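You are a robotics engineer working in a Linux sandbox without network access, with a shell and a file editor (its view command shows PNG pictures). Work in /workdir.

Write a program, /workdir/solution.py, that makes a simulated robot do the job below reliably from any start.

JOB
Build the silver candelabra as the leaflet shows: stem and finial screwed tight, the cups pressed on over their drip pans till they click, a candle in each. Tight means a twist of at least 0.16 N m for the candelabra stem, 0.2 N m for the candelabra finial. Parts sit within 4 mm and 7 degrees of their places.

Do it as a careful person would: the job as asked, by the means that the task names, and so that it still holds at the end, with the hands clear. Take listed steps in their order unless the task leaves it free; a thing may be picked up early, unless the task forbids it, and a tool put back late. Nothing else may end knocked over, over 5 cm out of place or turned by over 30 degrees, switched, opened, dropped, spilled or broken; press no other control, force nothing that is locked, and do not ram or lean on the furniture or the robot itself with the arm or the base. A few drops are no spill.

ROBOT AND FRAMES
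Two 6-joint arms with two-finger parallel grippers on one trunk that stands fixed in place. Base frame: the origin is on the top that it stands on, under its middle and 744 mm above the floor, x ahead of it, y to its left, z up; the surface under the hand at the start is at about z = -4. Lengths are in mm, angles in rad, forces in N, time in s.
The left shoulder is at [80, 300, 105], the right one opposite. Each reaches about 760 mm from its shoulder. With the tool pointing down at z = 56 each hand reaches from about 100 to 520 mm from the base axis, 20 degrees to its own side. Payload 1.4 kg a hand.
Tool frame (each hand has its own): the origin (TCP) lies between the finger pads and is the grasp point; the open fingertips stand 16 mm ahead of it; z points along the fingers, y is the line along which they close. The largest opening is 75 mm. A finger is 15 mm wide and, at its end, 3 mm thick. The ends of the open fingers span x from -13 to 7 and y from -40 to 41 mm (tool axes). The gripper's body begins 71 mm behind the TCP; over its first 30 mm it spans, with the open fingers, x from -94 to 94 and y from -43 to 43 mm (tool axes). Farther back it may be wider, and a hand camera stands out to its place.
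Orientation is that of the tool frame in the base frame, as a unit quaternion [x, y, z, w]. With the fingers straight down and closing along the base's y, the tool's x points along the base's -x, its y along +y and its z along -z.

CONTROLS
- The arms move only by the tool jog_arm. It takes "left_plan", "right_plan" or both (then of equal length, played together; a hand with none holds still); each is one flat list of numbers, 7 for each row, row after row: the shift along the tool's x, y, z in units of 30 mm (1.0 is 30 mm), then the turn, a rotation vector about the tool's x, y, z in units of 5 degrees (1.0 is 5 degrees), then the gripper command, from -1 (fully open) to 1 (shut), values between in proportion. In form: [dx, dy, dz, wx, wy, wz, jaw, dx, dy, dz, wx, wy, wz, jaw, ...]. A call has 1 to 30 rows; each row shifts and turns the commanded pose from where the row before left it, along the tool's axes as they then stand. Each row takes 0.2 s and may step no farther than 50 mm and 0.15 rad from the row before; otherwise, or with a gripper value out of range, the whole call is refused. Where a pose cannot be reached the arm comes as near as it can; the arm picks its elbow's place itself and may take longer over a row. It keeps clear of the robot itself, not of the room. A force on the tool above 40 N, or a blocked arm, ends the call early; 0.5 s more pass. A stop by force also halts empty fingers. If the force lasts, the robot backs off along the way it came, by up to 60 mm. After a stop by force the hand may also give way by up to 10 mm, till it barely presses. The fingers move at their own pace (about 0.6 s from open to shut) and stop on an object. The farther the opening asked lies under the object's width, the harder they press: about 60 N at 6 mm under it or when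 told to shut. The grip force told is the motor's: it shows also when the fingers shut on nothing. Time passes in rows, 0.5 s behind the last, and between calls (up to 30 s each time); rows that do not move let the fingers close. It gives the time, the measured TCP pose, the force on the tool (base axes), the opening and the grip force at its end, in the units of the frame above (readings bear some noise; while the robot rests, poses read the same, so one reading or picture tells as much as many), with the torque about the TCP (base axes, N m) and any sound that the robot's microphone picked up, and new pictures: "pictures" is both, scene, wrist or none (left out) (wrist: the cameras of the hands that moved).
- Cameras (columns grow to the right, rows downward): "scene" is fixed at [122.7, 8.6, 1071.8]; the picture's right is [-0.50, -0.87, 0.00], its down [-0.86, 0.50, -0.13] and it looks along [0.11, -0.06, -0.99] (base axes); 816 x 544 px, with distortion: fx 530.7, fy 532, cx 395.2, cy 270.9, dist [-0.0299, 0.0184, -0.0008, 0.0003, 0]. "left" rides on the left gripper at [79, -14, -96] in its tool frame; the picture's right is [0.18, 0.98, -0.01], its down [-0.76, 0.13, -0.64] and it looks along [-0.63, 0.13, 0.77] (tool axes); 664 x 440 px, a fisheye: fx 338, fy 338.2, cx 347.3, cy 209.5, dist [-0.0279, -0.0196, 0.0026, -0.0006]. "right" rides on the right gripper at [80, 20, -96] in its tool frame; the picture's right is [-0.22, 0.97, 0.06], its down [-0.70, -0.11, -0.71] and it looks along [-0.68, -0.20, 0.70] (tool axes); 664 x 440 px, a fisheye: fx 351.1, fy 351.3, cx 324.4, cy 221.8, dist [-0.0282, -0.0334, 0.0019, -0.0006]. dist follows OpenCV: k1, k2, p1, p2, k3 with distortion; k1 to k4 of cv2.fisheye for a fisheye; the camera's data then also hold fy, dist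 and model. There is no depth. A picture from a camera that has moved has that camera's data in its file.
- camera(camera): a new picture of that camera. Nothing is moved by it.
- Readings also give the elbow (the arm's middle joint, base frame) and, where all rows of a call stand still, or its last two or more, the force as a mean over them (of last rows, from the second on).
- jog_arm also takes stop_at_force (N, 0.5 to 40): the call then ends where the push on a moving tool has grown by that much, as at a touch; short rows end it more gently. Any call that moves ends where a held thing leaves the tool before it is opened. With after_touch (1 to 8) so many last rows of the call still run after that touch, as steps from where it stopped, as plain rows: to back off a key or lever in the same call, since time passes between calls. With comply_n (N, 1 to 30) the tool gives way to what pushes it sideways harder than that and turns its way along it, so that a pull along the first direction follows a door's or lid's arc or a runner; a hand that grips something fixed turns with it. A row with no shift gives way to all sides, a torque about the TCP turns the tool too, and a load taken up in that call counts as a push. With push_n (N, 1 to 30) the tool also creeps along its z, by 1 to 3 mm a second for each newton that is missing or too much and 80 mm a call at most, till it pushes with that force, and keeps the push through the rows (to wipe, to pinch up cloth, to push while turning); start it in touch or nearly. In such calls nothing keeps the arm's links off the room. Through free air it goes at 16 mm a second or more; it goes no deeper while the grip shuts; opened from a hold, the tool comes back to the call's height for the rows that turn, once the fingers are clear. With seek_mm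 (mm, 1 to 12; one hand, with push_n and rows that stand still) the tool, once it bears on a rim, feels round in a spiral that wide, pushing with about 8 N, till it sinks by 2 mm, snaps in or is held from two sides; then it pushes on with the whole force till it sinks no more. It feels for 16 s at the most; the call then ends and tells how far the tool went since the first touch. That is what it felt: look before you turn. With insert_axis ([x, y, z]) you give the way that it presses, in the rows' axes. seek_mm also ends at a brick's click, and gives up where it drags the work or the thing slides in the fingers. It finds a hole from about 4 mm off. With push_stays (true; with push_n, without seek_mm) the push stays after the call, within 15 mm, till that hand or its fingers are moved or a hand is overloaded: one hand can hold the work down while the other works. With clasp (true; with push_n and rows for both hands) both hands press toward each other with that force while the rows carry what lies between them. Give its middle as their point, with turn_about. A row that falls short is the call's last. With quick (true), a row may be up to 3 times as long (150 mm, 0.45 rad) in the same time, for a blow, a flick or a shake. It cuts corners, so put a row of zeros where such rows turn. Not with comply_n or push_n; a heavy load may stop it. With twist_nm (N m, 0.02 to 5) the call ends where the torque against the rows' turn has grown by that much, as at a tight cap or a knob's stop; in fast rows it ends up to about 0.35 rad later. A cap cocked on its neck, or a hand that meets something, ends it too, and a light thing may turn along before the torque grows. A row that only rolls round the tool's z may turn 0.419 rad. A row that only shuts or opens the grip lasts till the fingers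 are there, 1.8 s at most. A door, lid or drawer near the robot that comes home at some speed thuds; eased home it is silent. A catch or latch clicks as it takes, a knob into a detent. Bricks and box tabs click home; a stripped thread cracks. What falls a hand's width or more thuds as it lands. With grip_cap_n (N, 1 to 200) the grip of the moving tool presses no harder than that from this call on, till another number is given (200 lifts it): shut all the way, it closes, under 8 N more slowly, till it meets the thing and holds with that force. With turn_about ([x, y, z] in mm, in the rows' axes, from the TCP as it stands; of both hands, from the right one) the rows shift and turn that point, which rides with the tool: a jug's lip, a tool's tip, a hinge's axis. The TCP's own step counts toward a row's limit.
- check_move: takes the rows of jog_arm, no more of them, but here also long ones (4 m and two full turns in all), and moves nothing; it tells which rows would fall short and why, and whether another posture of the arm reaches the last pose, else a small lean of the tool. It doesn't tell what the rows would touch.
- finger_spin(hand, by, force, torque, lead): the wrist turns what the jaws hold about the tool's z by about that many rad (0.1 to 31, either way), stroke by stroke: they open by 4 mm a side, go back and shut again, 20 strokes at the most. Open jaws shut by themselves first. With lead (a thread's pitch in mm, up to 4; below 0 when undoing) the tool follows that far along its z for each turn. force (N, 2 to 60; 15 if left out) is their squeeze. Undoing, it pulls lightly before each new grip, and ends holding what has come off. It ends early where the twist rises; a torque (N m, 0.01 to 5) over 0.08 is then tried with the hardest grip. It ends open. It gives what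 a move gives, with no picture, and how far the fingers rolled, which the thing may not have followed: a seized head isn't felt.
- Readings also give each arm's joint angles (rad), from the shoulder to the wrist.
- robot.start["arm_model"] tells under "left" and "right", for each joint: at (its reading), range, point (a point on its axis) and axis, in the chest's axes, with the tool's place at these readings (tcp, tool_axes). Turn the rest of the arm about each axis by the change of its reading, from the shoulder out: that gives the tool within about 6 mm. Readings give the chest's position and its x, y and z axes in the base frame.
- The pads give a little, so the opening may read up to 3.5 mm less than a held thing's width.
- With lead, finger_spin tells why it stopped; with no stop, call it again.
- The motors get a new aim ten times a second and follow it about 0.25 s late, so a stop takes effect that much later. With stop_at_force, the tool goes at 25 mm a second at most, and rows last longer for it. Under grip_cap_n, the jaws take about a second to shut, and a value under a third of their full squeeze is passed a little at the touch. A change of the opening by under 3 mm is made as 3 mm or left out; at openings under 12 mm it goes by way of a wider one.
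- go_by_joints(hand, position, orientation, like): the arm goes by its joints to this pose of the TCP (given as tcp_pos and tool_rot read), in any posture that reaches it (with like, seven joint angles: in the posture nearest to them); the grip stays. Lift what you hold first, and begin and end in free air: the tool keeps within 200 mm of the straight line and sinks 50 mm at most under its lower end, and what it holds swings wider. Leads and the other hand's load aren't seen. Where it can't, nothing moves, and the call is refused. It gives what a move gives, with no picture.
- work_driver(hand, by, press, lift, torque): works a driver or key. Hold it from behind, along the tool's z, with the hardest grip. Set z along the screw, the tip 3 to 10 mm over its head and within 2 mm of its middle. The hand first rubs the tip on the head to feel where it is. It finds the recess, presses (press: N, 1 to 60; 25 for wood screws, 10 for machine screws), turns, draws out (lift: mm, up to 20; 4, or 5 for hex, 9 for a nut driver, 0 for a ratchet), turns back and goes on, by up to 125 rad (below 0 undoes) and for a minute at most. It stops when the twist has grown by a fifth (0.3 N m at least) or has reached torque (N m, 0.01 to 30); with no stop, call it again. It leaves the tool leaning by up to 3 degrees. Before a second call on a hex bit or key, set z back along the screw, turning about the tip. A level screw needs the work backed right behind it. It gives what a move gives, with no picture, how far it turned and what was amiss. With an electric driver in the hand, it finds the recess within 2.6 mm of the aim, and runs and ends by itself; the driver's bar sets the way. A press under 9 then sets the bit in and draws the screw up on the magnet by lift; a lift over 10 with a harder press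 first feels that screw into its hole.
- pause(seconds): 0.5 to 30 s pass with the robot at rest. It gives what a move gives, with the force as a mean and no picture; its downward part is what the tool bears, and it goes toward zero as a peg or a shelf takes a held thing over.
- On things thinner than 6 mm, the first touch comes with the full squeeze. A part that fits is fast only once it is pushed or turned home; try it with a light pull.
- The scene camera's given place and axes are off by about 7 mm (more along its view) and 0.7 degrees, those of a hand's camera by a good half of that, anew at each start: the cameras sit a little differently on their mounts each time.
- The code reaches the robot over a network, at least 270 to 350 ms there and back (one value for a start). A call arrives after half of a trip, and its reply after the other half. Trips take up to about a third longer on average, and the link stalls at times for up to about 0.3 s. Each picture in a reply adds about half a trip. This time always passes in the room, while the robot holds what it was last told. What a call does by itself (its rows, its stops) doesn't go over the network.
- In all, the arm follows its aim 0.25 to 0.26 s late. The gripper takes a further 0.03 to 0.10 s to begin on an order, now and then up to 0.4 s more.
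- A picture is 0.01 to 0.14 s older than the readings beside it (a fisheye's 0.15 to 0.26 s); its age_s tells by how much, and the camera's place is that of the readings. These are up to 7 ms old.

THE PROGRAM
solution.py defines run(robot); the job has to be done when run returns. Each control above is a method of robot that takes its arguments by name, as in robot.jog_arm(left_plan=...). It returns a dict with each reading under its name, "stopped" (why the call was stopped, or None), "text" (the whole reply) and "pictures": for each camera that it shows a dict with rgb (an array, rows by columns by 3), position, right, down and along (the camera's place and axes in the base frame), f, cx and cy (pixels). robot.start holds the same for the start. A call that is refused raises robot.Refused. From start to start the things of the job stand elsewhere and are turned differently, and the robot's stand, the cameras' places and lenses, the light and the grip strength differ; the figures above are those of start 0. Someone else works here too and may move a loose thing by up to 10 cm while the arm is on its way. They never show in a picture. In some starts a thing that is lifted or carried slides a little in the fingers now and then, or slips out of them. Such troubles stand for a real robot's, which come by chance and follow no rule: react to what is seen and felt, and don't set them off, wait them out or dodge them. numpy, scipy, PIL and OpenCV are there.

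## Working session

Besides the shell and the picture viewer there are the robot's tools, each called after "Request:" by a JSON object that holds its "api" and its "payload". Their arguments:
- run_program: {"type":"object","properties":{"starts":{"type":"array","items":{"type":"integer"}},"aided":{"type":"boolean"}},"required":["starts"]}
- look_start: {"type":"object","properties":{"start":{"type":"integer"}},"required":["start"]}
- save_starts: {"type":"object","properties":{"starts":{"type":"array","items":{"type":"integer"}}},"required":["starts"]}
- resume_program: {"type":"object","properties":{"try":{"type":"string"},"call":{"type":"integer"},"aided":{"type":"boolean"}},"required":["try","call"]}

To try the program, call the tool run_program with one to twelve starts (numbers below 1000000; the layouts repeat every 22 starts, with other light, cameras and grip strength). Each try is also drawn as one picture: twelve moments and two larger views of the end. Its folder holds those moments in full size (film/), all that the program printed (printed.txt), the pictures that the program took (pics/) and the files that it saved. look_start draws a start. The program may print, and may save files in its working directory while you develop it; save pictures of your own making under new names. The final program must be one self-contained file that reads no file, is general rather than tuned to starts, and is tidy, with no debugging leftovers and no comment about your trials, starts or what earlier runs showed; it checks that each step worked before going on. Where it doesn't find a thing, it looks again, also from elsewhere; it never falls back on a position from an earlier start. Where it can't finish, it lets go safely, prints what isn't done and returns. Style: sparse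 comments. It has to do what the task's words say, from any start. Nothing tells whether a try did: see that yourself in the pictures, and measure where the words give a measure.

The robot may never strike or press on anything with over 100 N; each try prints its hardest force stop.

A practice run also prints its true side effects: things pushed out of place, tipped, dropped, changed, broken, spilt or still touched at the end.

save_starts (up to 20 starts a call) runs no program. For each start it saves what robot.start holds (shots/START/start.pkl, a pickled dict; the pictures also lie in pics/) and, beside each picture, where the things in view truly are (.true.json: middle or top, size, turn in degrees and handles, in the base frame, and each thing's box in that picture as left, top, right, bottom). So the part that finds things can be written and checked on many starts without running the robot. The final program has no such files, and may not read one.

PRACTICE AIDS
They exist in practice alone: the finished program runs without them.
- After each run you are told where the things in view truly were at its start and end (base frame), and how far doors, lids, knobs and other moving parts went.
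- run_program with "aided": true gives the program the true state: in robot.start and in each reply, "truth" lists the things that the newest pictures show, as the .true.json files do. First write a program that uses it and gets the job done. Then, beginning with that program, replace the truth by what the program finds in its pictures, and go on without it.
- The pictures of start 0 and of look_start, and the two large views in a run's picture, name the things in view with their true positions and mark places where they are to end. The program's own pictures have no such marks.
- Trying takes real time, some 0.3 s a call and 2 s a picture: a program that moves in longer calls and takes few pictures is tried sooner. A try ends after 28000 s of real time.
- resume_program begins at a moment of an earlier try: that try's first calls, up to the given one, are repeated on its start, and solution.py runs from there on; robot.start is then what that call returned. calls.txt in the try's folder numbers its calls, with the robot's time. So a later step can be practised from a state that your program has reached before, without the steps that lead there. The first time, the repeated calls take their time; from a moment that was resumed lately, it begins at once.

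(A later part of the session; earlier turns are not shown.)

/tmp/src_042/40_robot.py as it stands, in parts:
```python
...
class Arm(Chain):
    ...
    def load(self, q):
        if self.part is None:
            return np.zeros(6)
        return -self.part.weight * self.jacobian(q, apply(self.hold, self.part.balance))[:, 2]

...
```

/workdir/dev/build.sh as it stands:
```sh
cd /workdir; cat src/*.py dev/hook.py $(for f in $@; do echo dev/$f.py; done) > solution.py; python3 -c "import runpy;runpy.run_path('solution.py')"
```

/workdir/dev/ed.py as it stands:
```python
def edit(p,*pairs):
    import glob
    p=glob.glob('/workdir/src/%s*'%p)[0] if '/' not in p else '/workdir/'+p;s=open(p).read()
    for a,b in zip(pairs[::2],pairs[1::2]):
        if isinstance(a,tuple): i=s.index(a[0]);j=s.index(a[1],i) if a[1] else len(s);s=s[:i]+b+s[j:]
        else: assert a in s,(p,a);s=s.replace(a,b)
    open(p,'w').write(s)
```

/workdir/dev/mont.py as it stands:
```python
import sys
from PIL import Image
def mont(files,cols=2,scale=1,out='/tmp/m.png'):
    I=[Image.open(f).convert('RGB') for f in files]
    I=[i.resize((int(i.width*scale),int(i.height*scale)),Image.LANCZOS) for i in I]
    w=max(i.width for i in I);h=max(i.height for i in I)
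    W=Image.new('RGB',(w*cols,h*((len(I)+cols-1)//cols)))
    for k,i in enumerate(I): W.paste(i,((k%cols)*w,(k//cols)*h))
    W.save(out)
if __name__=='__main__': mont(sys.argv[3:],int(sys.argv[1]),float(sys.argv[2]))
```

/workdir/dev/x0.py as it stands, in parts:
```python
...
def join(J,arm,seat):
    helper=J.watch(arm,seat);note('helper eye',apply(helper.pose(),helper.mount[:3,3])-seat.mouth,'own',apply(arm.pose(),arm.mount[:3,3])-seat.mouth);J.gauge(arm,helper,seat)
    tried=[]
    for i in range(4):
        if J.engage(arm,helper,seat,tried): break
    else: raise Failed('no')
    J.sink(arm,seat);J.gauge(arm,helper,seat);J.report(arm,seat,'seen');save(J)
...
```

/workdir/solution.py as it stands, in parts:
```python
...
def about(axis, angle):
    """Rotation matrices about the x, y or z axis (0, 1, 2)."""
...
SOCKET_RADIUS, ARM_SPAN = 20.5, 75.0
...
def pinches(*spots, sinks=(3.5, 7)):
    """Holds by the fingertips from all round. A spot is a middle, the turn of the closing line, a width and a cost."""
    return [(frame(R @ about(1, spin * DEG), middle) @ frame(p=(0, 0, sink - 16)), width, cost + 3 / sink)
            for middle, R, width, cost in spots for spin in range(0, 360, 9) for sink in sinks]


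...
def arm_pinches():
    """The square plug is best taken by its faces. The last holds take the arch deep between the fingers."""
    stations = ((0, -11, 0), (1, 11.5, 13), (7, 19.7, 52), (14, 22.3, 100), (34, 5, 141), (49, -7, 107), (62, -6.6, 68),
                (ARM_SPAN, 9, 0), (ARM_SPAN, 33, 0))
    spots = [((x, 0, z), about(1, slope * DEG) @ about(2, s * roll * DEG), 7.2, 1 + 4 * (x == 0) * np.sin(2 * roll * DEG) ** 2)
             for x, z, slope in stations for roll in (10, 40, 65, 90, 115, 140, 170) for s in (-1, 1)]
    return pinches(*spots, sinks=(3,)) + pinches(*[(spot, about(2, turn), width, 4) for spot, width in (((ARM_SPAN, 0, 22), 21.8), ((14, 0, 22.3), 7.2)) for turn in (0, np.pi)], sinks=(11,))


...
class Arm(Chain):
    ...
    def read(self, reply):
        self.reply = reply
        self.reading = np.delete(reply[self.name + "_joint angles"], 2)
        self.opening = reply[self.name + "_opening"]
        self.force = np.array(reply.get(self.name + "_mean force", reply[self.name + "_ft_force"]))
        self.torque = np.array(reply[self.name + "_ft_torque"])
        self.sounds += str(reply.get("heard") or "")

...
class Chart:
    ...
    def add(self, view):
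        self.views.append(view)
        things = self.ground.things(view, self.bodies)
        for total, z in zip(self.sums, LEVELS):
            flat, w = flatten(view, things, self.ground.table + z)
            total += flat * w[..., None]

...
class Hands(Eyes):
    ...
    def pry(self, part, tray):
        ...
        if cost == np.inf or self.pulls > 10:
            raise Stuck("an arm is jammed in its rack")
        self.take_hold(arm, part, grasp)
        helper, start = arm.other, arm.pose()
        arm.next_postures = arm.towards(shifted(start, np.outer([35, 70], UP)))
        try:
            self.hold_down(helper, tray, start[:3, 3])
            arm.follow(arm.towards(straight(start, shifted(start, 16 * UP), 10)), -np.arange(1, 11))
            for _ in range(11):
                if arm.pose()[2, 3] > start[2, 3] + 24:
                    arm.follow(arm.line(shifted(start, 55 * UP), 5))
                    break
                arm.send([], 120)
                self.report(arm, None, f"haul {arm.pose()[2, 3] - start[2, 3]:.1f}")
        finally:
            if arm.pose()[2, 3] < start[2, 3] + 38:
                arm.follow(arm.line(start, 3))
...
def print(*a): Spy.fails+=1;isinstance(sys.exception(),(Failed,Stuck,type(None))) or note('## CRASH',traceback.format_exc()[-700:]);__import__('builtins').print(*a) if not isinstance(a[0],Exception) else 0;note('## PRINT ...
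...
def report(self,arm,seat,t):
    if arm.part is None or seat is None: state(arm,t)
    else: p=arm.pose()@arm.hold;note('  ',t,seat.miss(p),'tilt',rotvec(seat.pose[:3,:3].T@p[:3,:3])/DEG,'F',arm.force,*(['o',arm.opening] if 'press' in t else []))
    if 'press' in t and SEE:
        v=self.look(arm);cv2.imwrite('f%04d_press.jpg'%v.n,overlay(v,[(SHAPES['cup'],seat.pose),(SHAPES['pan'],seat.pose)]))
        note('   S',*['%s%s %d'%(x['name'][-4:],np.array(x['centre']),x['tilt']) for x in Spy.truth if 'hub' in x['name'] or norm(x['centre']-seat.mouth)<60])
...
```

```bash
cd /workdir && cat > /tmp/e.py <<'EOF'
exec(open('/workdir/dev/ed.py').read())
edit('26','''pinches(*[(spot, about(2, turn), width, 4) for spot, width in (((ARM_SPAN, 0, 22), 21.8), ((14, 0, 22.3), 7.2)) for turn in (0, np.pi)], sinks=(11,))''',
'''pinches(*[((14, 0, 22.3), about(2, turn), 7.2, 4) for turn in (0, np.pi)], sinks=(11,))''')
edit('70','for _ in range(11):','for _ in range(9):')
EOF
python3 /tmp/e.py; cat > dev/final.sh <<'EOF'
cd /workdir; cat src/*.py | grep -v 'self\.report(' > solution.py; python3 -c "import runpy;runpy.run_path('solution.py')"; wc solution.py
EOF
sh dev/final.sh; python3 -m pyflakes solution.py 2>&1 | head; grep -n 'report\|open(\|pickle\|print(' solution.py; grep -n '#' solution.py | cut -c1-150; awk '{print length}' solution.py | sort -n | tail -3; sed -n 1,40p solution.py
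```

```text
  2905  18691 149170 solution.py
python3.13: No module named pyflakes
1320:def footprint(parts, margin):
1387:        self.wood = self.top & (agreement > 0.3) & ~footprint(self.trays + self.mats, 8)
1390:        self.on_mats = footprint(self.mats, -4) & (green < 0.4)
1447:        holes = self.top & ~grown(grown(self.wood, 8), -8) & ~footprint(self.fixtures + parts, 12)
1453:        on_mats = self.on_mats & ~footprint(parts, 8)
1649:        taken = footprint([p for p in known if p not in self.ground.trays + self.ground.mats], 10)
1657:            promise = (blur(there[..., 0], 16) - 0.5 * blur(there[..., 0], 45) - doubt - footprint(known, 50) if kinds == ["foot"] else
1784:        self.doubt = np.float32(0.4 * grown(ground.covered([], 190), -10) + 0.3 * footprint(ground.mats, -20) + ~grown(ground.top, 20)
2601:        taken = footprint(parts + self.room.fixtures, 2) | ~grown(self.ground.top, -50)
2880:                print(error)
2901:        print(f"Stopped, as {error}.")
2905:    print(f"Not done: {', '.join(left)}." if left else "The candelabra is built.")
40:# ---------------------------------------------------------------- geometry
120:# ---------------------------------------------------------------- kinematics
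191:# ---------------------------------------------------------------- shapes
226:# A solid is (distance function, rings, creases). A ring is centre, axis, radius and
227:# slope of a round surface; a crease is point, tangent and the two faces' normals.
407:# ---------------------------------------------------------------- ways to take hold
491:# ---------------------------------------------------------------- pictures
604:# ---------------------------------------------------------------- fitting shapes to pictures
696:        # An annealed swarm, whose steps move the edges by about the same amount in all directions.
712:# ---------------------------------------------------------------- moving a soft arm
893:# ---------------------------------------------------------------- keeping clear
1080:# ---------------------------------------------------------------- choosing holds
1162:# ---------------------------------------------------------------- calibration on the grain of the table
1271:# ---------------------------------------------------------------- telling things from the ground
1377:        # Only the grain of the table itself agrees between the views.
1474:# ---------------------------------------------------------------- finding the parts
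1680:# ---------------------------------------------------------------- looking round
1834:# ---------------------------------------------------------------- handling parts
2076:# ---------------------------------------------------------------- putting parts together
2078:# For each kind: where it sits on its host, how deep it goes in, how far above its place
2079:# it comes to rest by itself, the height of its lower end, and whether that end is a peg.
2492:# ---------------------------------------------------------------- planning
142
143
145
"""Builds the candelabra: stem, hub, finial, arms, drip pans, cups, candles."""
import contextlib
import copy
import functools
import itertools

import cv2
import numpy as np
from scipy import ndimage
from scipy.optimize import lsq_linear
from scipy.spatial import ConvexHull
from scipy.spatial.distance import cdist
from scipy.spatial.transform import Rotation

DEG = np.pi / 180
UP = np.array([0.0, 0.0, 1.0])
SIDE = {"left": -1.0, "right": 1.0}


class Failed(Exception):
    """A step did not work out."""


class Blocked(Failed):
    """An arm cannot go where it was to."""


class Lost(Failed):
    """A part is not where it was thought to be."""

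    def __init__(self, part, where):
        super().__init__(f"the {part.kind} is gone")
        self.part, self.where = part, where


class Stuck(Exception):
    """The job cannot be finished."""


# ---------------------------------------------------------------- geometry
```

```bash
cd /workdir && sh dev/final.sh && ls runs | tail -3 && grep -c 'truth' solution.py; cat > /tmp/un.py <<'EOF'
import ast,re
src=open('/workdir/solution.py').read();t=ast.parse(src)
names=set()
for n in ast.walk(t):
    if isinstance(n,(ast.FunctionDef,ast.ClassDef)): names.add(n.name)
    if isinstance(n,ast.Name) and isinstance(n.ctx,ast.Store): names.add(n.id)
    if isinstance(n,ast.Attribute) and isinstance(n.ctx,ast.Store): names.add(n.attr)
    if isinstance(n,ast.alias): names.add(n.asname or n.name)
print([n for n in names if len(re.findall(r'\b'+n+r'\b',src))<2])
for f in ast.walk(t):
    if isinstance(f,ast.FunctionDef):
        st={n.id for n in ast.walk(f) if isinstance(n,ast.Name) and isinstance(n.ctx,ast.Store)}|{a.arg for a in f.args.args}
        ld={n.id for n in ast.walk(f) if isinstance(n,ast.Name) and isinstance(n.ctx,ast.Load)}
        if st-ld-{'_','self'}: print(f.name,st-ld-{'_','self'})
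EOF
python3 /tmp/un.py
```

```text
  2905  18691 149170 solution.py
042_start194
042_start240
dry
0
['__call__', 'wrap']
add {'total'}
```

```bash
cd /workdir && grep -n -B1 -A4 'def wrap' src/*.py; grep -n 'wrap(' dev/*.py | head -3; grep -n -A14 'def add' src/58_search.py
```

```text
src/00_head.py-115-
src/00_head.py:116:def wrap(a, period=2 * np.pi):
src/00_head.py-117-    return (a + period / 2) % period - period / 2
dev/h.py:65:def near(o,head): return min(o,key=lambda t:abs(wrap((t[1]-head)*DEG)))[2]
143:    def add(self, view):
144-        self.views.append(view)
145-        things = self.ground.things(view, self.bodies)
146-        for total, z in zip(self.sums, LEVELS):
147-            flat, w = flatten(view, things, self.ground.table + z)
148-            total += flat * w[..., None]
149-
150-    def maps(self):
151-        best = 0
152-        for total in self.sums:
153-            best = np.maximum(best, total[..., :3] / (total[..., 3:] - total[..., 1:2] * np.float32([0.8, 0, 0.8]) + 0.05))
154-        return best
155-
156-    def merit(self, part, others):
157-        """Fits the part to the views; from about 1 on it is plainly there."""
```

```bash
cd /workdir && head -n 113 src/00_head.py > /tmp/h.py && tail -4 /tmp/h.py && cp /tmp/h.py src/00_head.py && sh dev/final.sh && cp solution.py /tmp/final_043.py && sed -n 108,120p solution.py
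```

```text
def heading(v):
    return np.arctan2(v[..., 1], v[..., 0])
  2901  18674 149087 solution.py
def tilt(T):
    return np.arccos(np.clip(T[..., 2, 2], -1, 1))


def heading(v):
    return np.arctan2(v[..., 1], v[..., 0])


# ---------------------------------------------------------------- kinematics

LOW = np.array([-2.583, -1.536, 0.035, -1.536, 0.035, -2.059])
HIGH = np.array([3.019, 2.059, 3.054, 1.536, 3.107, 2.059])
FLIP = np.diag([-1.0, 1.0, -1.0])
```

Request:
{"api": "run_program", "payload": {"starts": [264,265,266,267,268,269,270,271,272,273]}}

```text
start 264: the program ran to its end; ended at 4343 s after 1831 calls; force stops 0; side effects: candelabra cup on the floor; picture: runs/043_start264/film.png
truly, at the start (base frame, mm): candelabra foot middle [420.0, -33.0, 19.0], turned -105.0 degrees; candelabra hub middle [129.0, -17.0, 7.0], turned -159.0 degrees; candelabra arm middle [308.0, 127.0, 9.0], turned 5.0 degrees; drip pan middle [222.0, -205.0, 17.0], turned 53.0 degrees; red candle middle [224.0, -328.0, 51.0], turned 178.0 degrees; candelabra arm middle [220.0, 199.0, 11.0], turned -106.0 degrees; drip pan middle [302.0, -203.0, 17.0], turned 6.0 degrees; red candle middle [307.0, -355.0, 51.0], turned -177.0 degrees; candelabra arm middle [297.0, 265.0, 15.0], turned -109.0 degrees; drip pan middle [382.0, -200.0, 17.0], turned -7.0 degrees; red candle middle [387.0, -352.0, 51.0], turned 108.0 degrees; candelabra arm middle [617.0, 263.0, 5.0], turned -153.0 degrees; drip pan middle [462.0, -197.0, 17.0], turned 87.0 degrees; red candle middle [467.0, -349.0, 51.0], turned -44.0 degrees; candelabra stem middle [441.0, 84.0, 11.0], turned -153.0 degrees; candelabra finial middle [156.0, 282.0, 9.0], turned 59.0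 degrees
truly, at the end (base frame, mm): candelabra foot middle [420.0, -33.0, 19.0], turned -106.0 degrees; candelabra hub middle [420.0, -34.0, 126.0], turned 167.0 degrees; candelabra arm middle [479.0, -47.0, 146.0], turned -13.0 degrees; drip pan middle [398.0, -129.0, 164.0], turned -20.0 degrees; red candle middle [224.0, -328.0, 51.0], turned 178.0 degrees; candelabra arm middle [360.0, -21.0, 146.0], turned 167.0 degrees; drip pan middle [442.0, 61.0, 164.0], turned 85.0 degrees; red candle middle [307.0, -355.0, 51.0], turned -177.0 degrees; candelabra arm middle [433.0, 26.0, 146.0], turned 77.0 degrees; drip pan middle [514.0, -55.0, 164.0], turned -14.0 degrees; red candle middle [387.0, -352.0, 51.0], turned 108.0 degrees; candelabra arm middle [406.0, -93.0, 146.0], turned -103.0 degrees; drip pan middle [325.0, -13.0, 164.0], turned 69.0 degrees; red candle middle [467.0, -349.0, 51.0], turned -44.0 degrees; candelabra stem middle [420.0, -33.0, 89.0], turned 69.0 degrees; candelabra finial middle [420.0, -33.0, 171.0], turned 135.0 degrees
the cup is gone
the cup is gone
a cup is not to be found
a cup is not to be found
a cup is not to be found
a cup is not to be found
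Stopped, as too much has gone wrong.
Not done: 4 candle, 1 cup.

start 265: the program ran to its end; ended at 4697 s after 1826 calls; force stops 0; side effects: none; picture: runs/043_start265/film.png
truly, at the start (base frame, mm): candelabra foot middle [430.0, -404.0, 15.0], turned -61.0 degrees; candelabra hub middle [616.0, -614.0, 11.0], turned -8.0 degrees; candelabra arm middle [167.0, -298.0, 1.0], turned 135.0 degrees; drip pan middle [453.0, -174.0, 13.0], turned 56.0 degrees; red candle middle [402.0, -31.0, 47.0], turned -160.0 degrees; candelabra arm middle [201.0, -391.0, 0.0], turned -67.0 degrees; drip pan middle [378.0, -201.0, 13.0], turned 142.0 degrees; red candle middle [327.0, -58.0, 47.0], turned -40.0 degrees; candelabra arm middle [459.0, -272.0, 0.0], turned 179.0 degrees; drip pan middle [303.0, -228.0, 13.0], turned 178.0 degrees; red candle middle [252.0, -85.0, 47.0], turned 148.0 degrees; candelabra arm middle [675.0, -751.0, 3.0], turned 45.0 degrees; drip pan middle [227.0, -255.0, 13.0], turned -36.0 degrees; red candle middle [176.0, -112.0, 47.0], turned -74.0 degrees; candelabra stem middle [547.0, -389.0, 6.0], turned 162.0 degrees; candelabra finial middle [493.0, -240.0, 5.0], turned -119.0 degrees
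truly, at the end (base frame, mm): candelabra foot middle [428.0, -404.0, 15.0], turned -64.0 degrees; candelabra hub middle [428.0, -404.0, 122.0], turned -33.0 degrees; candelabra arm middle [479.0, -437.0, 142.0], turned -33.0 degrees; drip pan middle [453.0, -174.0, 13.0], turned 56.0 degrees; red candle middle [402.0, -31.0, 47.0], turned -160.0 degrees; candelabra arm middle [377.0, -371.0, 142.0], turned 147.0 degrees; drip pan middle [378.0, -201.0, 13.0], turned 142.0 degrees; red candle middle [327.0, -58.0, 47.0], turned -40.0 degrees; candelabra arm middle [461.0, -353.0, 142.0], turned 57.0 degrees; drip pan middle [303.0, -228.0, 13.0], turned 178.0 degrees; red candle middle [252.0, -85.0, 47.0], turned 150.0 degrees; candelabra arm middle [675.0, -751.0, 3.0], turned 45.0 degrees; drip pan middle [227.0, -255.0, 13.0], turned -36.0 degrees; red candle middle [176.0, -112.0, 47.0], turned -74.0 degrees; candelabra stem middle [428.0, -404.0, 85.0], turned -166.0 degrees; candelabra finial middle [428.0, -404.0, 167.0], turned -156.0 degrees
the left arm stopped: row 8 (row 8: the arm would meet the other arm; short by 5.0 mm and 0.0 rad)
the arm is gone
a arm is not to be found
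a arm is not to be found
a arm is not to be found
a arm is not to be found
Stopped, as too much has gone wrong.
Not done: 4 candle, 4 pan, 1 arm, 4 cup.

start 266: the program ran to its end; ended at 2516 s after 1101 calls; force stops 0; side effects: none; picture: runs/043_start266/film.png
truly, at the start (base frame, mm): candelabra foot middle [341.0, -127.0, 20.0], turned -135.0 degrees; candelabra hub middle [148.0, 60.0, 8.0], turned -74.0 degrees; candelabra arm middle [277.0, 154.0, 14.0], turned 143.0 degrees; drip pan middle [234.0, -304.0, 18.0], turned -83.0 degrees; red candle middle [252.0, -455.0, 52.0], turned 89.0 degrees; candelabra arm middle [533.0, 193.0, 10.0], turned 96.0 degrees; drip pan middle [313.0, -295.0, 18.0], turned -10.0 degrees; red candle middle [332.0, -446.0, 52.0], turned 67.0 degrees; candelabra arm middle [352.0, 106.0, 14.0], turned -141.0 degrees; drip pan middle [393.0, -285.0, 18.0], turned -83.0 degrees; red candle middle [411.0, -436.0, 52.0], turned 5.0 degrees; candelabra arm middle [474.0, 171.0, 14.0], turned -80.0 degrees; drip pan middle [472.0, -275.0, 18.0], turned -71.0 degrees; red candle middle [490.0, -426.0, 52.0], turned 94.0 degrees; candelabra stem middle [174.0, -152.0, 11.0], turned -159.0 degrees; candelabra finial middle [414.0, 155.0, 18.0], turned -174.0 degrees
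truly, at the end (base frame, mm): candelabra foot middle [340.0, -128.0, 20.0], turned -136.0 degrees; candelabra hub middle [340.0, -128.0, 127.0], turned -122.0 degrees; candelabra arm middle [372.0, -76.0, 147.0], turned 58.0 degrees; drip pan middle [423.0, -178.0, 165.0], turned -144.0 degrees; red candle middle [288.0, -213.0, 227.0], turned 166.0 degrees; candelabra arm middle [308.0, -180.0, 147.0], turned -122.0 degrees; drip pan middle [290.0, -210.0, 165.0], turned 37.0 degrees; red candle middle [392.0, -42.0, 227.0], turned 150.0 degrees; candelabra arm middle [288.0, -96.0, 147.0], turned 148.0 degrees; drip pan middle [391.0, -46.0, 165.0], turned -24.0 degrees; red candle middle [425.0, -180.0, 227.0], turned -16.0 degrees; candelabra arm middle [392.0, -160.0, 147.0], turned -32.0 degrees; drip pan middle [257.0, -77.0, 165.0], turned -40.0 degrees; red candle middle [255.0, -76.0, 227.0], turned 105.0 degrees; candelabra stem middle [340.0, -128.0, 91.0], turned 171.0 degrees; candelabra finial middle [340.0, -128.0, 172.0], turned 121.0 degrees
the hub is gone
the arm is gone
The candelabra is built.

start 267: the program ran to its end; ended at 2927 s after 1244 calls; force stops 0; side effects: none; picture: runs/043_start267/film.png
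truly, at the start (base frame, mm): candelabra foot middle [268.0, -2.0, 22.0], turned 109.0 degrees; candelabra hub middle [216.0, 180.0, 16.0], turned -72.0 degrees; candelabra arm middle [243.0, 272.0, 13.0], turned -15.0 degrees; red candle middle [183.0, -398.0, 53.0], turned 148.0 degrees; candelabra arm middle [570.0, 180.0, 11.0], turned 75.0 degrees; drip pan middle [263.0, -246.0, 20.0], turned -118.0 degrees; red candle middle [263.0, -398.0, 53.0], turned -168.0 degrees; candelabra arm middle [504.0, 21.0, 7.0], turned 115.0 degrees; drip pan middle [343.0, -246.0, 20.0], turned -125.0 degrees; red candle middle [343.0, -398.0, 53.0], turned -35.0 degrees; candelabra arm middle [436.0, 183.0, 15.0], turned -176.0 degrees; drip pan middle [423.0, -246.0, 20.0], turned 137.0 degrees; red candle middle [423.0, -398.0, 53.0], turned -166.0 degrees; candelabra stem middle [604.0, 303.0, 15.0], turned 36.0 degrees; candelabra finial middle [465.0, -110.0, 12.0], turned 3.0 degrees; candle cup middle [252.0, -143.0, 12.0], turned 16.0 degrees
truly, at the end (base frame, mm): candelabra foot middle [267.0, 2.0, 22.0], turned 107.0 degrees; candelabra hub middle [267.0, 3.0, 128.0], turned -142.0 degrees; candelabra arm middle [219.0, -34.0, 148.0], turned -142.0 degrees; drip pan middle [207.0, 79.0, 166.0], turned -145.0 degrees; red candle middle [345.0, 65.0, 228.0], turned -141.0 degrees; candelabra arm middle [304.0, -45.0, 148.0], turned -52.0 degrees; drip pan middle [343.0, 62.0, 166.0], turned 164.0 degrees; red candle middle [203.0, 80.0, 228.0], turned -119.0 degrees; candelabra arm middle [229.0, 51.0, 148.0], turned 128.0 degrees; drip pan middle [191.0, -57.0, 166.0], turned -83.0 degrees; red candle middle [328.0, -76.0, 228.0], turned -26.0 degrees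; candelabra arm middle [315.0, 41.0, 148.0], turned 38.0 degrees; drip pan middle [327.0, -73.0, 166.0], turned 102.0 degrees; red candle middle [188.0, -58.0, 228.0], turned -140.0 degrees; candelabra stem middle [267.0, 2.0, 92.0], turned 95.0 degrees; candelabra finial middle [267.0, 2.0, 173.0], turned 50.0 degrees
the finial sits badly in the fingers
the pan is gone
the cup is gone
there is no clear way
The candelabra is built.

start 268: the program ran to its end; ended at 2486 s after 1062 calls; force stops 0; side effects: none; picture: runs/043_start268/film.png
truly, at the start (base frame, mm): candelabra foot middle [329.0, -80.0, 16.0], turned -91.0 degrees; candelabra hub middle [118.0, -22.0, 4.0], turned -165.0 degrees; candelabra arm middle [451.0, 211.0, 9.0], turned 40.0 degrees; drip pan middle [206.0, -260.0, 14.0], turned 59.0 degrees; red candle middle [214.0, -412.0, 48.0], turned -46.0 degrees; candelabra arm middle [346.0, 176.0, 9.0], turned 135.0 degrees; drip pan middle [286.0, -256.0, 14.0], turned 160.0 degrees; red candle middle [294.0, -407.0, 48.0], turned -43.0 degrees; candelabra arm middle [209.0, 236.0, 9.0], turned 158.0 degrees; drip pan middle [366.0, -251.0, 14.0], turned 15.0 degrees; red candle middle [382.0, -374.0, 48.0], turned 9.0 degrees; candelabra arm middle [468.0, 84.0, 6.0], turned 175.0 degrees; drip pan middle [446.0, -247.0, 14.0], turned -137.0 degrees; red candle middle [461.0, -371.0, 48.0], turned 108.0 degrees; candelabra stem middle [460.0, -127.0, 7.0], turned -133.0 degrees; candelabra finial middle [465.0, -26.0, 6.0], turned -51.0 degrees
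truly, at the end (base frame, mm): candelabra foot middle [327.0, -80.0, 16.0], turned -93.0 degrees; candelabra hub middle [327.0, -80.0, 123.0], turned -22.0 degrees; candelabra arm middle [384.0, -103.0, 142.0], turned -22.0 degrees; drip pan middle [417.0, -116.0, 160.0], turned -8.0 degrees; red candle middle [289.0, -172.0, 222.0], turned 67.0 degrees; candelabra arm middle [350.0, -23.0, 142.0], turned 68.0 degrees; drip pan middle [363.0, 10.0, 160.0], turned -118.0 degrees; red candle middle [234.0, -43.0, 222.0], turned -3.0 degrees; candelabra arm middle [270.0, -57.0, 142.0], turned 158.0 degrees; drip pan middle [291.0, -169.0, 160.0], turned -37.0 degrees; red candle middle [364.0, 13.0, 222.0], turned 89.0 degrees; candelabra arm middle [304.0, -136.0, 142.0], turned -112.0 degrees; drip pan middle [237.0, -44.0, 160.0], turned -71.0 degrees; red candle middle [420.0, -118.0, 222.0], turned 120.0 degrees; candelabra stem middle [327.0, -80.0, 86.0], turned 155.0 degrees; candelabra finial middle [327.0, -80.0, 168.0], turned 176.0 degrees
The candelabra is built.

start 269: the program ran to its end; ended at 2684 s after 1162 calls; force stops 0; side effects: none; picture: runs/043_start269/film.png
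truly, at the start (base frame, mm): candelabra foot middle [156.0, -107.0, 23.0], turned 96.0 degrees; candelabra hub middle [426.0, -157.0, 11.0], turned -3.0 degrees; candelabra arm middle [159.0, 211.0, 17.0], turned -65.0 degrees; drip pan middle [326.0, -310.0, 21.0], turned -129.0 degrees; red candle middle [370.0, -456.0, 55.0], turned 6.0 degrees; candelabra arm middle [289.0, 171.0, 16.0], turned 40.0 degrees; drip pan middle [402.0, -287.0, 21.0], turned -114.0 degrees; red candle middle [446.0, -432.0, 55.0], turned 58.0 degrees; candelabra arm middle [481.0, 284.0, 11.0], turned -38.0 degrees; drip pan middle [479.0, -264.0, 21.0], turned 37.0 degrees; red candle middle [523.0, -409.0, 55.0], turned 24.0 degrees; candelabra arm middle [423.0, -34.0, 8.0], turned 24.0 degrees; drip pan middle [555.0, -241.0, 21.0], turned -121.0 degrees; red candle middle [599.0, -386.0, 55.0], turned -173.0 degrees; candelabra stem middle [342.0, -20.0, 14.0], turned 18.0 degrees; candelabra finial middle [256.0, 18.0, 13.0], turned -109.0 degrees
truly, at the end (base frame, mm): candelabra foot middle [272.0, -104.0, 23.0], turned 77.0 degrees; candelabra hub middle [272.0, -104.0, 130.0], turned -33.0 degrees; candelabra arm middle [238.0, -155.0, 149.0], turned -123.0 degrees; drip pan middle [191.0, -51.0, 167.0], turned -101.0 degrees; red candle middle [326.0, -21.0, 229.0], turned 63.0 degrees; candelabra arm middle [305.0, -53.0, 149.0], turned 57.0 degrees; drip pan middle [218.0, -186.0, 167.0], turned -87.0 degrees; red candle middle [215.0, -187.0, 229.0], turned 79.0 degrees; candelabra arm middle [323.0, -138.0, 149.0], turned -33.0 degrees; drip pan middle [324.0, -23.0, 167.0], turned 95.0 degrees; red candle middle [188.0, -50.0, 229.0], turned 79.0 degrees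; candelabra arm middle [220.0, -71.0, 149.0], turned 147.0 degrees; drip pan middle [353.0, -157.0, 167.0], turned -145.0 degrees; red candle middle [355.0, -159.0, 229.0], turned -149.0 degrees; candelabra stem middle [272.0, -104.0, 93.0], turned -95.0 degrees; candelabra finial middle [272.0, -104.0, 175.0], turned -134.0 degrees
the pan is gone
The candelabra is built.

start 270: the program ran to its end; ended at 2599 s after 1103 calls; force stops 0; side effects: none; picture: runs/043_start270/film.png
truly, at the start (base frame, mm): candelabra foot middle [407.0, -270.0, 16.0], turned -155.0 degrees; candelabra hub middle [302.0, -60.0, 11.0], turned -173.0 degrees; candelabra arm middle [246.0, -169.0, 1.0], turned -98.0 degrees; drip pan middle [309.0, -462.0, 14.0], turned 57.0 degrees; red candle middle [352.0, -607.0, 47.0], turned 16.0 degrees; candelabra arm middle [175.0, -143.0, 5.0], turned 132.0 degrees; drip pan middle [385.0, -439.0, 14.0], turned 92.0 degrees; red candle middle [429.0, -584.0, 47.0], turned 179.0 degrees; candelabra arm middle [140.0, 74.0, 5.0], turned 81.0 degrees; drip pan middle [462.0, -416.0, 14.0], turned 35.0 degrees; red candle middle [506.0, -561.0, 47.0], turned -77.0 degrees; candelabra arm middle [506.0, 54.0, 5.0], turned -162.0 degrees; drip pan middle [538.0, -393.0, 14.0], turned -50.0 degrees; red candle middle [582.0, -538.0, 47.0], turned -151.0 degrees; candelabra stem middle [313.0, -146.0, 6.0], turned -143.0 degrees; candelabra finial middle [223.0, 53.0, 14.0], turned -106.0 degrees
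truly, at the end (base frame, mm): candelabra foot middle [406.0, -271.0, 16.0], turned -157.0 degrees; candelabra hub middle [405.0, -271.0, 122.0], turned 59.0 degrees; candelabra arm middle [436.0, -219.0, 142.0], turned 59.0 degrees; drip pan middle [488.0, -322.0, 160.0], turned 36.0 degrees; red candle middle [490.0, -323.0, 222.0], turned 16.0 degrees; candelabra arm middle [353.0, -240.0, 142.0], turned 149.0 degrees; drip pan middle [355.0, -355.0, 160.0], turned 93.0 degrees; red candle middle [353.0, -357.0, 222.0], turned 162.0 degrees; candelabra arm middle [374.0, -324.0, 142.0], turned -121.0 degrees; drip pan middle [322.0, -222.0, 160.0], turned 35.0 degrees; red candle middle [319.0, -220.0, 222.0], turned -69.0 degrees; candelabra arm middle [457.0, -303.0, 142.0], turned -31.0 degrees; drip pan middle [455.0, -189.0, 160.0], turned -59.0 degrees; red candle middle [456.0, -186.0, 222.0], turned -154.0 degrees; candelabra stem middle [406.0, -271.0, 86.0], turned -116.0 degrees; candelabra finial middle [406.0, -271.0, 167.0], turned -119.0 degrees
The candelabra is built.

start 271: the program ran to its end; ended at 2559 s after 1069 calls; force stops 0; side effects: none; picture: runs/043_start271/film.png
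truly, at the start (base frame, mm): candelabra foot middle [317.0, -166.0, 19.0], turned -176.0 degrees; candelabra hub middle [175.0, -256.0, 6.0], turned 71.0 degrees; candelabra arm middle [117.0, -82.0, 4.0], turned 17.0 degrees; drip pan middle [277.0, -399.0, 17.0], turned 3.0 degrees; red candle middle [286.0, -550.0, 50.0], turned 17.0 degrees; candelabra arm middle [487.0, -66.0, 7.0], turned -69.0 degrees; drip pan middle [357.0, -394.0, 17.0], turned 61.0 degrees; red candle middle [366.0, -545.0, 50.0], turned -158.0 degrees; candelabra arm middle [198.0, 150.0, 9.0], turned -81.0 degrees; drip pan middle [437.0, -389.0, 17.0], turned -86.0 degrees; red candle middle [446.0, -540.0, 50.0], turned 91.0 degrees; candelabra arm middle [500.0, 206.0, 12.0], turned -55.0 degrees; drip pan middle [517.0, -384.0, 17.0], turned -158.0 degrees; red candle middle [526.0, -535.0, 50.0], turned -28.0 degrees; candelabra stem middle [329.0, -14.0, 17.0], turned -88.0 degrees; candelabra finial middle [158.0, -20.0, 9.0], turned 177.0 degrees
truly, at the end (base frame, mm): candelabra foot middle [313.0, -168.0, 19.0], turned 179.0 degrees; candelabra hub middle [313.0, -168.0, 125.0], turned -128.0 degrees; candelabra arm middle [351.0, -120.0, 145.0], turned 52.0 degrees; drip pan middle [389.0, -228.0, 163.0], turned 28.0 degrees; red candle middle [375.0, -90.0, 225.0], turned 49.0 degrees; candelabra arm middle [265.0, -130.0, 145.0], turned 142.0 degrees; drip pan middle [237.0, -108.0, 163.0], turned 161.0 degrees; red candle middle [249.0, -244.0, 225.0], turned -156.0 degrees; candelabra arm middle [274.0, -216.0, 145.0], turned -129.0 degrees; drip pan middle [373.0, -93.0, 163.0], turned -18.0 degrees; red candle middle [390.0, -230.0, 225.0], turned 53.0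 degrees; candelabra arm middle [360.0, -206.0, 145.0], turned -38.0 degrees; drip pan middle [252.0, -243.0, 163.0], turned -177.0 degrees; red candle middle [234.0, -106.0, 225.0], turned -12.0 degrees; candelabra stem middle [313.0, -168.0, 89.0], turned 133.0 degrees; candelabra finial middle [313.0, -168.0, 170.0], turned 155.0 degrees
the pan is gone
The candelabra is built.

start 272: the program ran to its end; ended at 2725 s after 1180 calls; force stops 0; side effects: none; picture: runs/043_start272/film.png
truly, at the start (base frame, mm): candelabra foot middle [350.0, -130.0, 17.0], turned -101.0 degrees; candelabra hub middle [382.0, 79.0, 12.0], turned -123.0 degrees; candelabra arm middle [257.0, -59.0, 2.0], turned 157.0 degrees; drip pan middle [199.0, -296.0, 15.0], turned -99.0 degrees; red candle middle [176.0, -446.0, 48.0], turned 179.0 degrees; candelabra arm middle [303.0, 161.0, 14.0], turned 177.0 degrees; drip pan middle [278.0, -309.0, 15.0], turned 156.0 degrees; red candle middle [255.0, -459.0, 48.0], turned 69.0 degrees; candelabra arm middle [168.0, 121.0, 6.0], turned -116.0 degrees; drip pan middle [358.0, -321.0, 15.0], turned -155.0 degrees; red candle middle [334.0, -471.0, 48.0], turned -24.0 degrees; candelabra arm middle [525.0, 135.0, 6.0], turned -19.0 degrees; drip pan middle [437.0, -333.0, 15.0], turned 42.0 degrees; red candle middle [413.0, -484.0, 48.0], turned 99.0 degrees; candelabra stem middle [216.0, -127.0, 7.0], turned -154.0 degrees; candelabra finial middle [427.0, -64.0, 7.0], turned 97.0 degrees
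truly, at the end (base frame, mm): candelabra foot middle [349.0, -132.0, 17.0], turned -103.0 degrees; candelabra hub middle [349.0, -132.0, 123.0], turned -123.0 degrees; candelabra arm middle [382.0, -80.0, 143.0], turned 57.0 degrees; drip pan middle [267.0, -80.0, 161.0], turned 125.0 degrees; red candle middle [403.0, -48.0, 223.0], turned -34.0 degrees; candelabra arm middle [315.0, -183.0, 143.0], turned -123.0 degrees; drip pan middle [402.0, -50.0, 161.0], turned -129.0 degrees; red candle middle [294.0, -215.0, 223.0], turned 52.0 degrees; candelabra arm middle [297.0, -99.0, 143.0], turned 147.0 degrees; drip pan middle [430.0, -184.0, 161.0], turned 173.0 degrees; red candle middle [265.0, -78.0, 223.0], turned -13.0 degrees; candelabra arm middle [400.0, -165.0, 143.0], turned -33.0 degrees; drip pan middle [296.0, -213.0, 161.0], turned 25.0 degrees; red candle middle [432.0, -186.0, 223.0], turned 79.0 degrees; candelabra stem middle [349.0, -132.0, 87.0], turned 50.0 degrees; candelabra finial middle [349.0, -132.0, 168.0], turned 31.0 degrees
the pan does not sit right
The candelabra is built.

start 273: the program ran to its end; ended at 2670 s after 1160 calls; force stops 0; side effects: none; picture: runs/043_start273/film.png
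truly, at the start (base frame, mm): candelabra foot middle [236.0, -341.0, 20.0], turned 87.0 degrees; candelabra hub middle [162.0, 181.0, 14.0], turned 104.0 degrees; candelabra arm middle [166.0, 45.0, 5.0], turned 14.0 degrees; drip pan middle [140.0, -486.0, 18.0], turned -23.0 degrees; red candle middle [117.0, -636.0, 52.0], turned 79.0 degrees; candelabra arm middle [339.0, -87.0, 13.0], turned -168.0 degrees; drip pan middle [219.0, -498.0, 18.0], turned -162.0 degrees; red candle middle [196.0, -648.0, 52.0], turned 129.0 degrees; candelabra arm middle [395.0, 0.0, 17.0], turned -101.0 degrees; drip pan middle [298.0, -510.0, 18.0], turned -34.0 degrees; red candle middle [275.0, -660.0, 52.0], turned -135.0 degrees; candelabra arm middle [473.0, -220.0, 5.0], turned -61.0 degrees; drip pan middle [377.0, -522.0, 18.0], turned -174.0 degrees; red candle middle [354.0, -672.0, 52.0], turned 66.0 degrees; candelabra stem middle [547.0, -22.0, 19.0], turned 103.0 degrees; candelabra finial middle [450.0, -324.0, 10.0], turned -151.0 degrees
truly, at the end (base frame, mm): candelabra foot middle [354.0, -342.0, 20.0], turned 82.0 degrees; candelabra hub middle [353.0, -342.0, 127.0], turned -51.0 degrees; candelabra arm middle [315.0, -294.0, 146.0], turned 129.0 degrees; drip pan middle [428.0, -280.0, 164.0], turned -13.0 degrees; red candle middle [431.0, -279.0, 226.0], turned -135.0 degrees; candelabra arm middle [391.0, -389.0, 146.0], turned -51.0 degrees; drip pan middle [277.0, -401.0, 164.0], turned -108.0 degrees; red candle middle [273.0, -402.0, 226.0], turned -147.0 degrees; candelabra arm middle [305.0, -379.0, 146.0], turned -141.0 degrees; drip pan middle [414.0, -418.0, 164.0], turned -24.0 degrees; red candle middle [416.0, -420.0, 226.0],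 turned -29.0 degrees; candelabra arm middle [401.0, -303.0, 146.0], turned 39.0 degrees; drip pan middle [292.0, -267.0, 164.0], turned -154.0 degrees; red candle middle [290.0, -264.0, 226.0], turned -168.0 degrees; candelabra stem middle [354.0, -342.0, 90.0], turned 64.0 degrees; candelabra finial middle [354.0, -342.0, 172.0], turned 131.0 degrees
The candelabra is built.
```

```bash
cd /workdir; cat runs/043_start264/printed.txt | head; ls runs/043_start264; grep -v 'jog_arm$\|go_by_joints$' runs/043_start264/calls.txt | head -20; ls runs/043_start264/pics/*.png | wc -l; cat runs/043_start264/pics/$(ls runs/043_start264/pics | head -1) | head -c 900
```

```text
the cup is gone
the cup is gone
a cup is not to be found
a cup is not to be found
a cup is not to be found
a cup is not to be found
Stopped, as too much has gone wrong.
Not done: 4 candle, 1 cup.
calls.txt
film
film.png
pics
printed.txt
solution.py
933 2188.0 s pause
450
{"position": [319.2, 277.9, 213.5], "right": [-0.2905, 0.9569, -0.0012], "down": [0.6753, 0.2058, 0.7083], "along": [0.678, 0.2049, -0.7059], "f": 319.2, "cx": 329.8, "cy": 211.4, "fy": 319.4, "dist": [0.0198, -0.0129, 0.0007, -0.0006], "model": "fisheye", "age_s": 0.219}
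```

View /workdir/runs/043_start264/film.png

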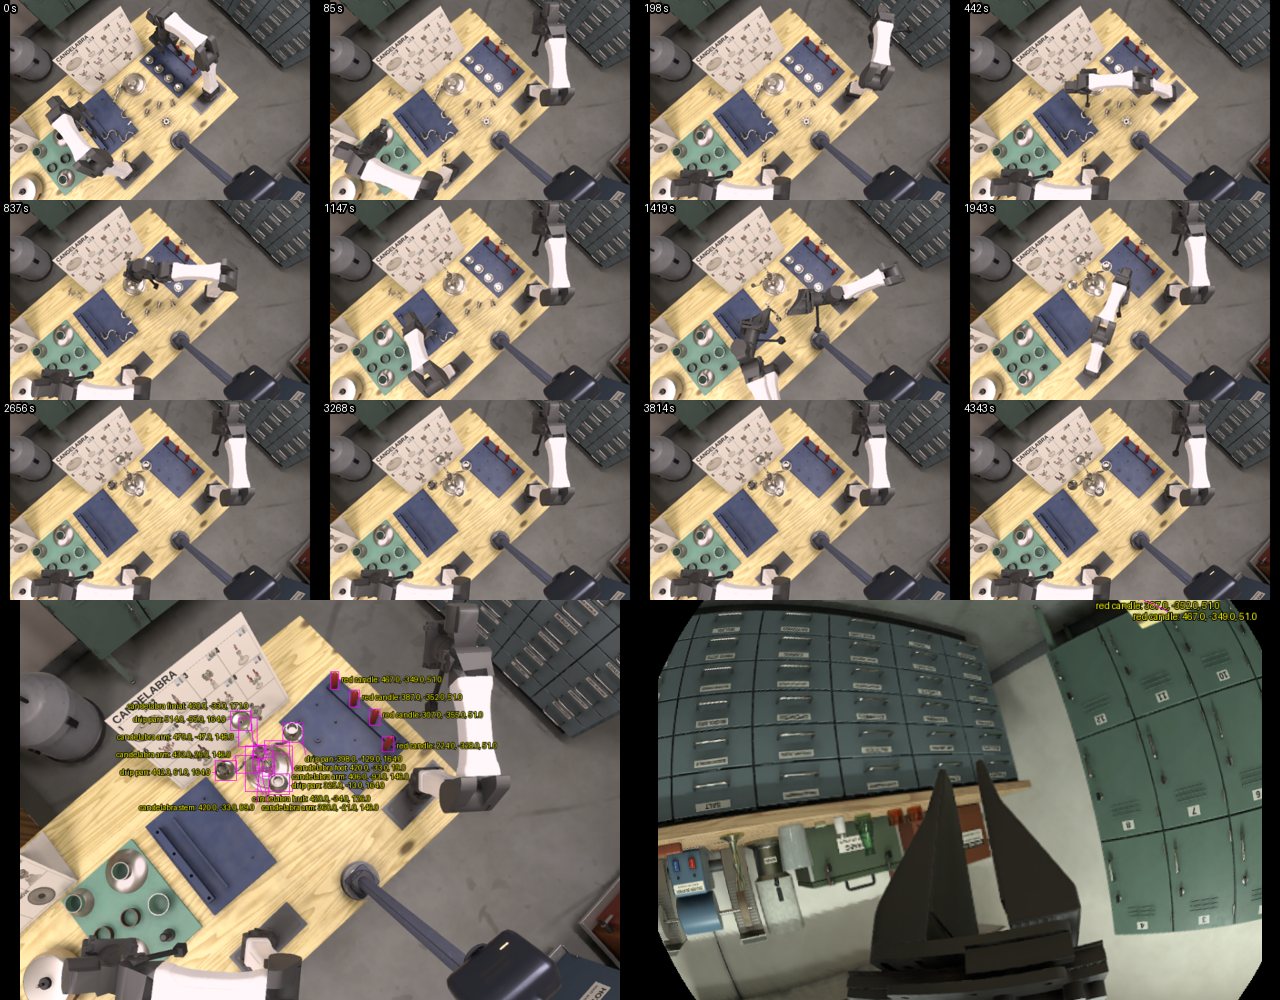

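```bash
cd /workdir/runs/043_start264 && sed -n 915,940p calls.txt | tr '\n' ';'; echo; python3 - <<'EOF'
import glob,json
F=sorted(glob.glob('pics/*.json'),key=lambda f:int(f[5:].split('_')[0]))
for f in F:
    n=int(f[5:].split('_')[0])
    if 780<n<965: j=json.load(open(f));print(f[5:-5],[round(x) for x in j['position']],[round(x,1) for x in j['along']],end='; ')
EOF
```

```text
915 2148.4 s jog_arm;916 2149.4 s go_by_joints;917 2151.3 s jog_arm;918 2153.2 s jog_arm;919 2156.6 s jog_arm;920 2158.7 s jog_arm;921 2160.5 s jog_arm;922 2161.8 s jog_arm;923 2162.8 s jog_arm;924 2165.2 s jog_arm;925 2166.3 s jog_arm;926 2174.8 s jog_arm;927 2175.8 s go_by_joints;928 2176.9 s jog_arm;929 2179.5 s jog_arm;930 2180.9 s jog_arm;931 2182.6 s jog_arm;932 2185.7 s jog_arm;933 2188.0 s pause;934 2189.1 s go_by_joints;935 2192.0 s jog_arm;936 2193.0 s go_by_joints;937 2194.1 s jog_arm;938 2197.1 s jog_arm;939 2198.1 s go_by_joints;940 2199.1 s jog_arm;
783_left [324, 84, 243] [1.0, -0.0, -0.2]; 784_right [549, -198, 316] [-0.2, 1.0, -0.0]; 787_left [318, 71, 225] [1.0, -0.0, -0.2]; 788_right [549, -198, 316] [-0.2, 1.0, -0.0]; 796_left [318, 83, 205] [1.0, -0.0, -0.2]; 797_right [549, -197, 316] [-0.2, 1.0, -0.0]; 801_left [294, 88, 240] [1.0, -0.0, -0.2]; 802_right [549, -197, 316] [-0.2, 1.0, -0.0]; 808_right [230, -260, 72] [0.9, 0.3, -0.1]; 814_right [232, -254, 76] [0.9, 0.3, -0.1]; 819_right [395, -75, 230] [1.0, 0.2, -0.1]; 820_left [580, 235, 262] [-0.2, -1.0, 0.1]; 824_right [383, -86, 204] [1.0, 0.2, -0.1]; 825_left [580, 235, 262] [-0.2, -1.0, 0.1]; 835_right [386, -79, 190] [1.0, 0.2, -0.1]; 836_left [580, 235, 262] [-0.2, -1.0, 0.1]; 840_right [360, -88, 224] [1.0, 0.2, -0.1]; 841_left [580, 235, 262] [-0.2, -1.0, 0.1]; 846_right [193, -142, 180] [-0.3, 0.3, -0.9]; 852_right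 [190, -146, 182] [-0.3, 0.4, -0.9]; 857_right [278, -158, 213] [1.0, 0.2, 0.2]; 858_left [299, 114, 234] [0.4, -0.9, 0.2]; 860_right [270, -154, 197] [1.0, 0.2, 0.1]; 861_left [299, 113, 234] [0.4, -0.9, 0.2]; 868_right [265, -155, 176] [1.0, 0.2, 0.2]; 869_left [299, 113, 234] [0.4, -0.9, 0.2]; 880_right [225, -167, 201] [1.0, 0.1, 0.2]; 887_left [191, -7, 173] [0.5, -0.4, -0.8]; 894_left [188, -6, 176] [0.5, -0.4, -0.8]; 899_left [336, 110, 180] [0.9, -0.2, 0.4]; 900_right [273, -82, 224] [0.9, 0.3, -0.3]; 904_left [328, 107, 166] [0.9, -0.3, 0.4]; 905_right [273, -82, 224] [0.9, 0.3, -0.3]; 914_left [328, 108, 144] [0.9, -0.2, 0.4]; 915_right [273, -82, 224] [0.9, 0.3, -0.3]; 926_left [286, 125, 157] [0.9, -0.2, 0.4]; 933_right [299, -100, 123] [-0.3, 0.8, -0.4]; 940_right [293, -101, 131] [-0.3, 0.8, -0.5]; 943_right [195, -202, 110] [-0.3, 0.9, -0.4]; 949_right [202, -219, 122] [-0.3, 0.9, -0.4]; 953_right [148, -76, 183] [-0.0, -0.4, -0.9]; 957_right [147, -74, 189] [0.0, -0.3, -0.9]; 962_right [230, -90, 223] [0.8, 0.6, 0.1]; 963_left [258, 209, 246] [-0.0, -1.0, -0.3]; 
```

```bash
cd /workdir/runs/043_start264 && python3 - <<'EOF'
import glob,json
L=[l.split() for l in open('calls.txt')]
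print(len(L),L[-1])
print(' '.join('%s:%s%.1f'%(b[0],b[3][0],float(b[1])-float(a[1])) for a,b in zip(L[880:945],L[881:946])))
F=sorted(glob.glob('pics/*.json'),key=lambda f:int(f[5:].split('_')[0]))
print(F[0],F[1],F[-1])
for f in F:
    n=int(f[5:].split('_')[0])
    if 963<n<1030: j=json.load(open(f));print(f[5:-5],[round(x) for x in j['position']],[round(x,1) for x in j['along']],end='; ')
EOF
```

```text
1831 ['1831', '4342.9', 's', 'go_by_joints']
882:j1.3 883:j2.4 884:j1.0 885:j14.2 886:j1.2 887:g1.0 888:j1.0 889:j3.0 890:j1.6 891:j2.4 892:j1.0 893:j5.6 894:g1.1 895:j6.0 896:g1.1 897:j1.0 898:j1.3 899:j3.9 900:j1.1 901:j1.2 902:j2.6 903:j1.4 904:j1.5 905:j1.4 906:j1.4 907:j1.9 908:j2.1 909:j1.4 910:j2.3 911:j1.8 912:j1.8 913:j1.1 914:j1.2 915:j7.8 916:g1.0 917:j1.9 918:j1.9 919:j3.4 920:j2.1 921:j1.8 922:j1.3 923:j1.0 924:j2.4 925:j1.1 926:j8.5 927:g1.0 928:j1.1 929:j2.6 930:j1.4 931:j1.7 932:j3.1 933:p2.3 934:g1.1 935:j2.9 936:g1.0 937:j1.1 938:j3.0 939:g1.0 940:j1.0 941:j5.8 942:g1.1 943:j1.0 944:j8.8 945:g1.1 946:j1.0
pics/000_left.json pics/000_scene.json pics/1908_right.json
965_right [231, -101, 213] [0.8, 0.6, 0.1]; 966_left [258, 209, 246] [-0.0, -1.0, -0.3]; 978_right [223, -101, 185] [0.8, 0.6, 0.1]; 979_left [258, 209, 246] [-0.0, -1.0, -0.3]; 991_right [196, -129, 210] [0.8, 0.6, 0.1]; 994_right [260, -476, 87] [0.9, 0.3, -0.2]; 1003_right [333, -496, 282] [0.6, 0.3, -0.7]; 1006_right [282, -323, 234] [0.7, -0.4, -0.7]; 1009_right [395, -344, 262] [0.0, -0.7, -0.7]; 1012_right [131, -375, 240] [-0.2, -0.5, -0.8]; 1015_right [265, -400, 198] [-0.7, -0.3, -0.6]; 1018_right [5, -369, 189] [0.7, -0.5, -0.5]; 1021_right [-37, -400, 237] [0.7, -0.4, -0.6]; 1024_right [230, -303, 234] [-0.4, -0.6, -0.7]; 1027_right [-30, -508, 218] [0.8, 0.1, -0.6]; 
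```

```bash
cd /workdir/runs/043_start264/pics && python3 /workdir/dev/mont.py 2 1 994_right.png 1003_right.png 933_right.png 943_right.png; grep -n "^ *0:\|0:\[" /workdir/dev/cups.py | cut -c1-200 | head -2
```

```text
1:CUPS={0:[(402,-422),(244,28),(185,-119),(227,-53)],1:[(342,-149),(523,-497),(724,-594),(302,-764)],2:[(210,-469),(218,-366),(286,-400),(482,-114)],3:[(70,-98),(252,-138),(489,-462),(145,-317)],
3:8:[(440,-187),(369,-543),(98,-72),(221,-227)],9:[(5,-507),(401,-668),(336,-389),(408,-429)],10:[(183,-524),(331,-516),(424,-516),(507,-390)],11:[(170,-382),(352,-220),(90,-140),(374,-405)],
```

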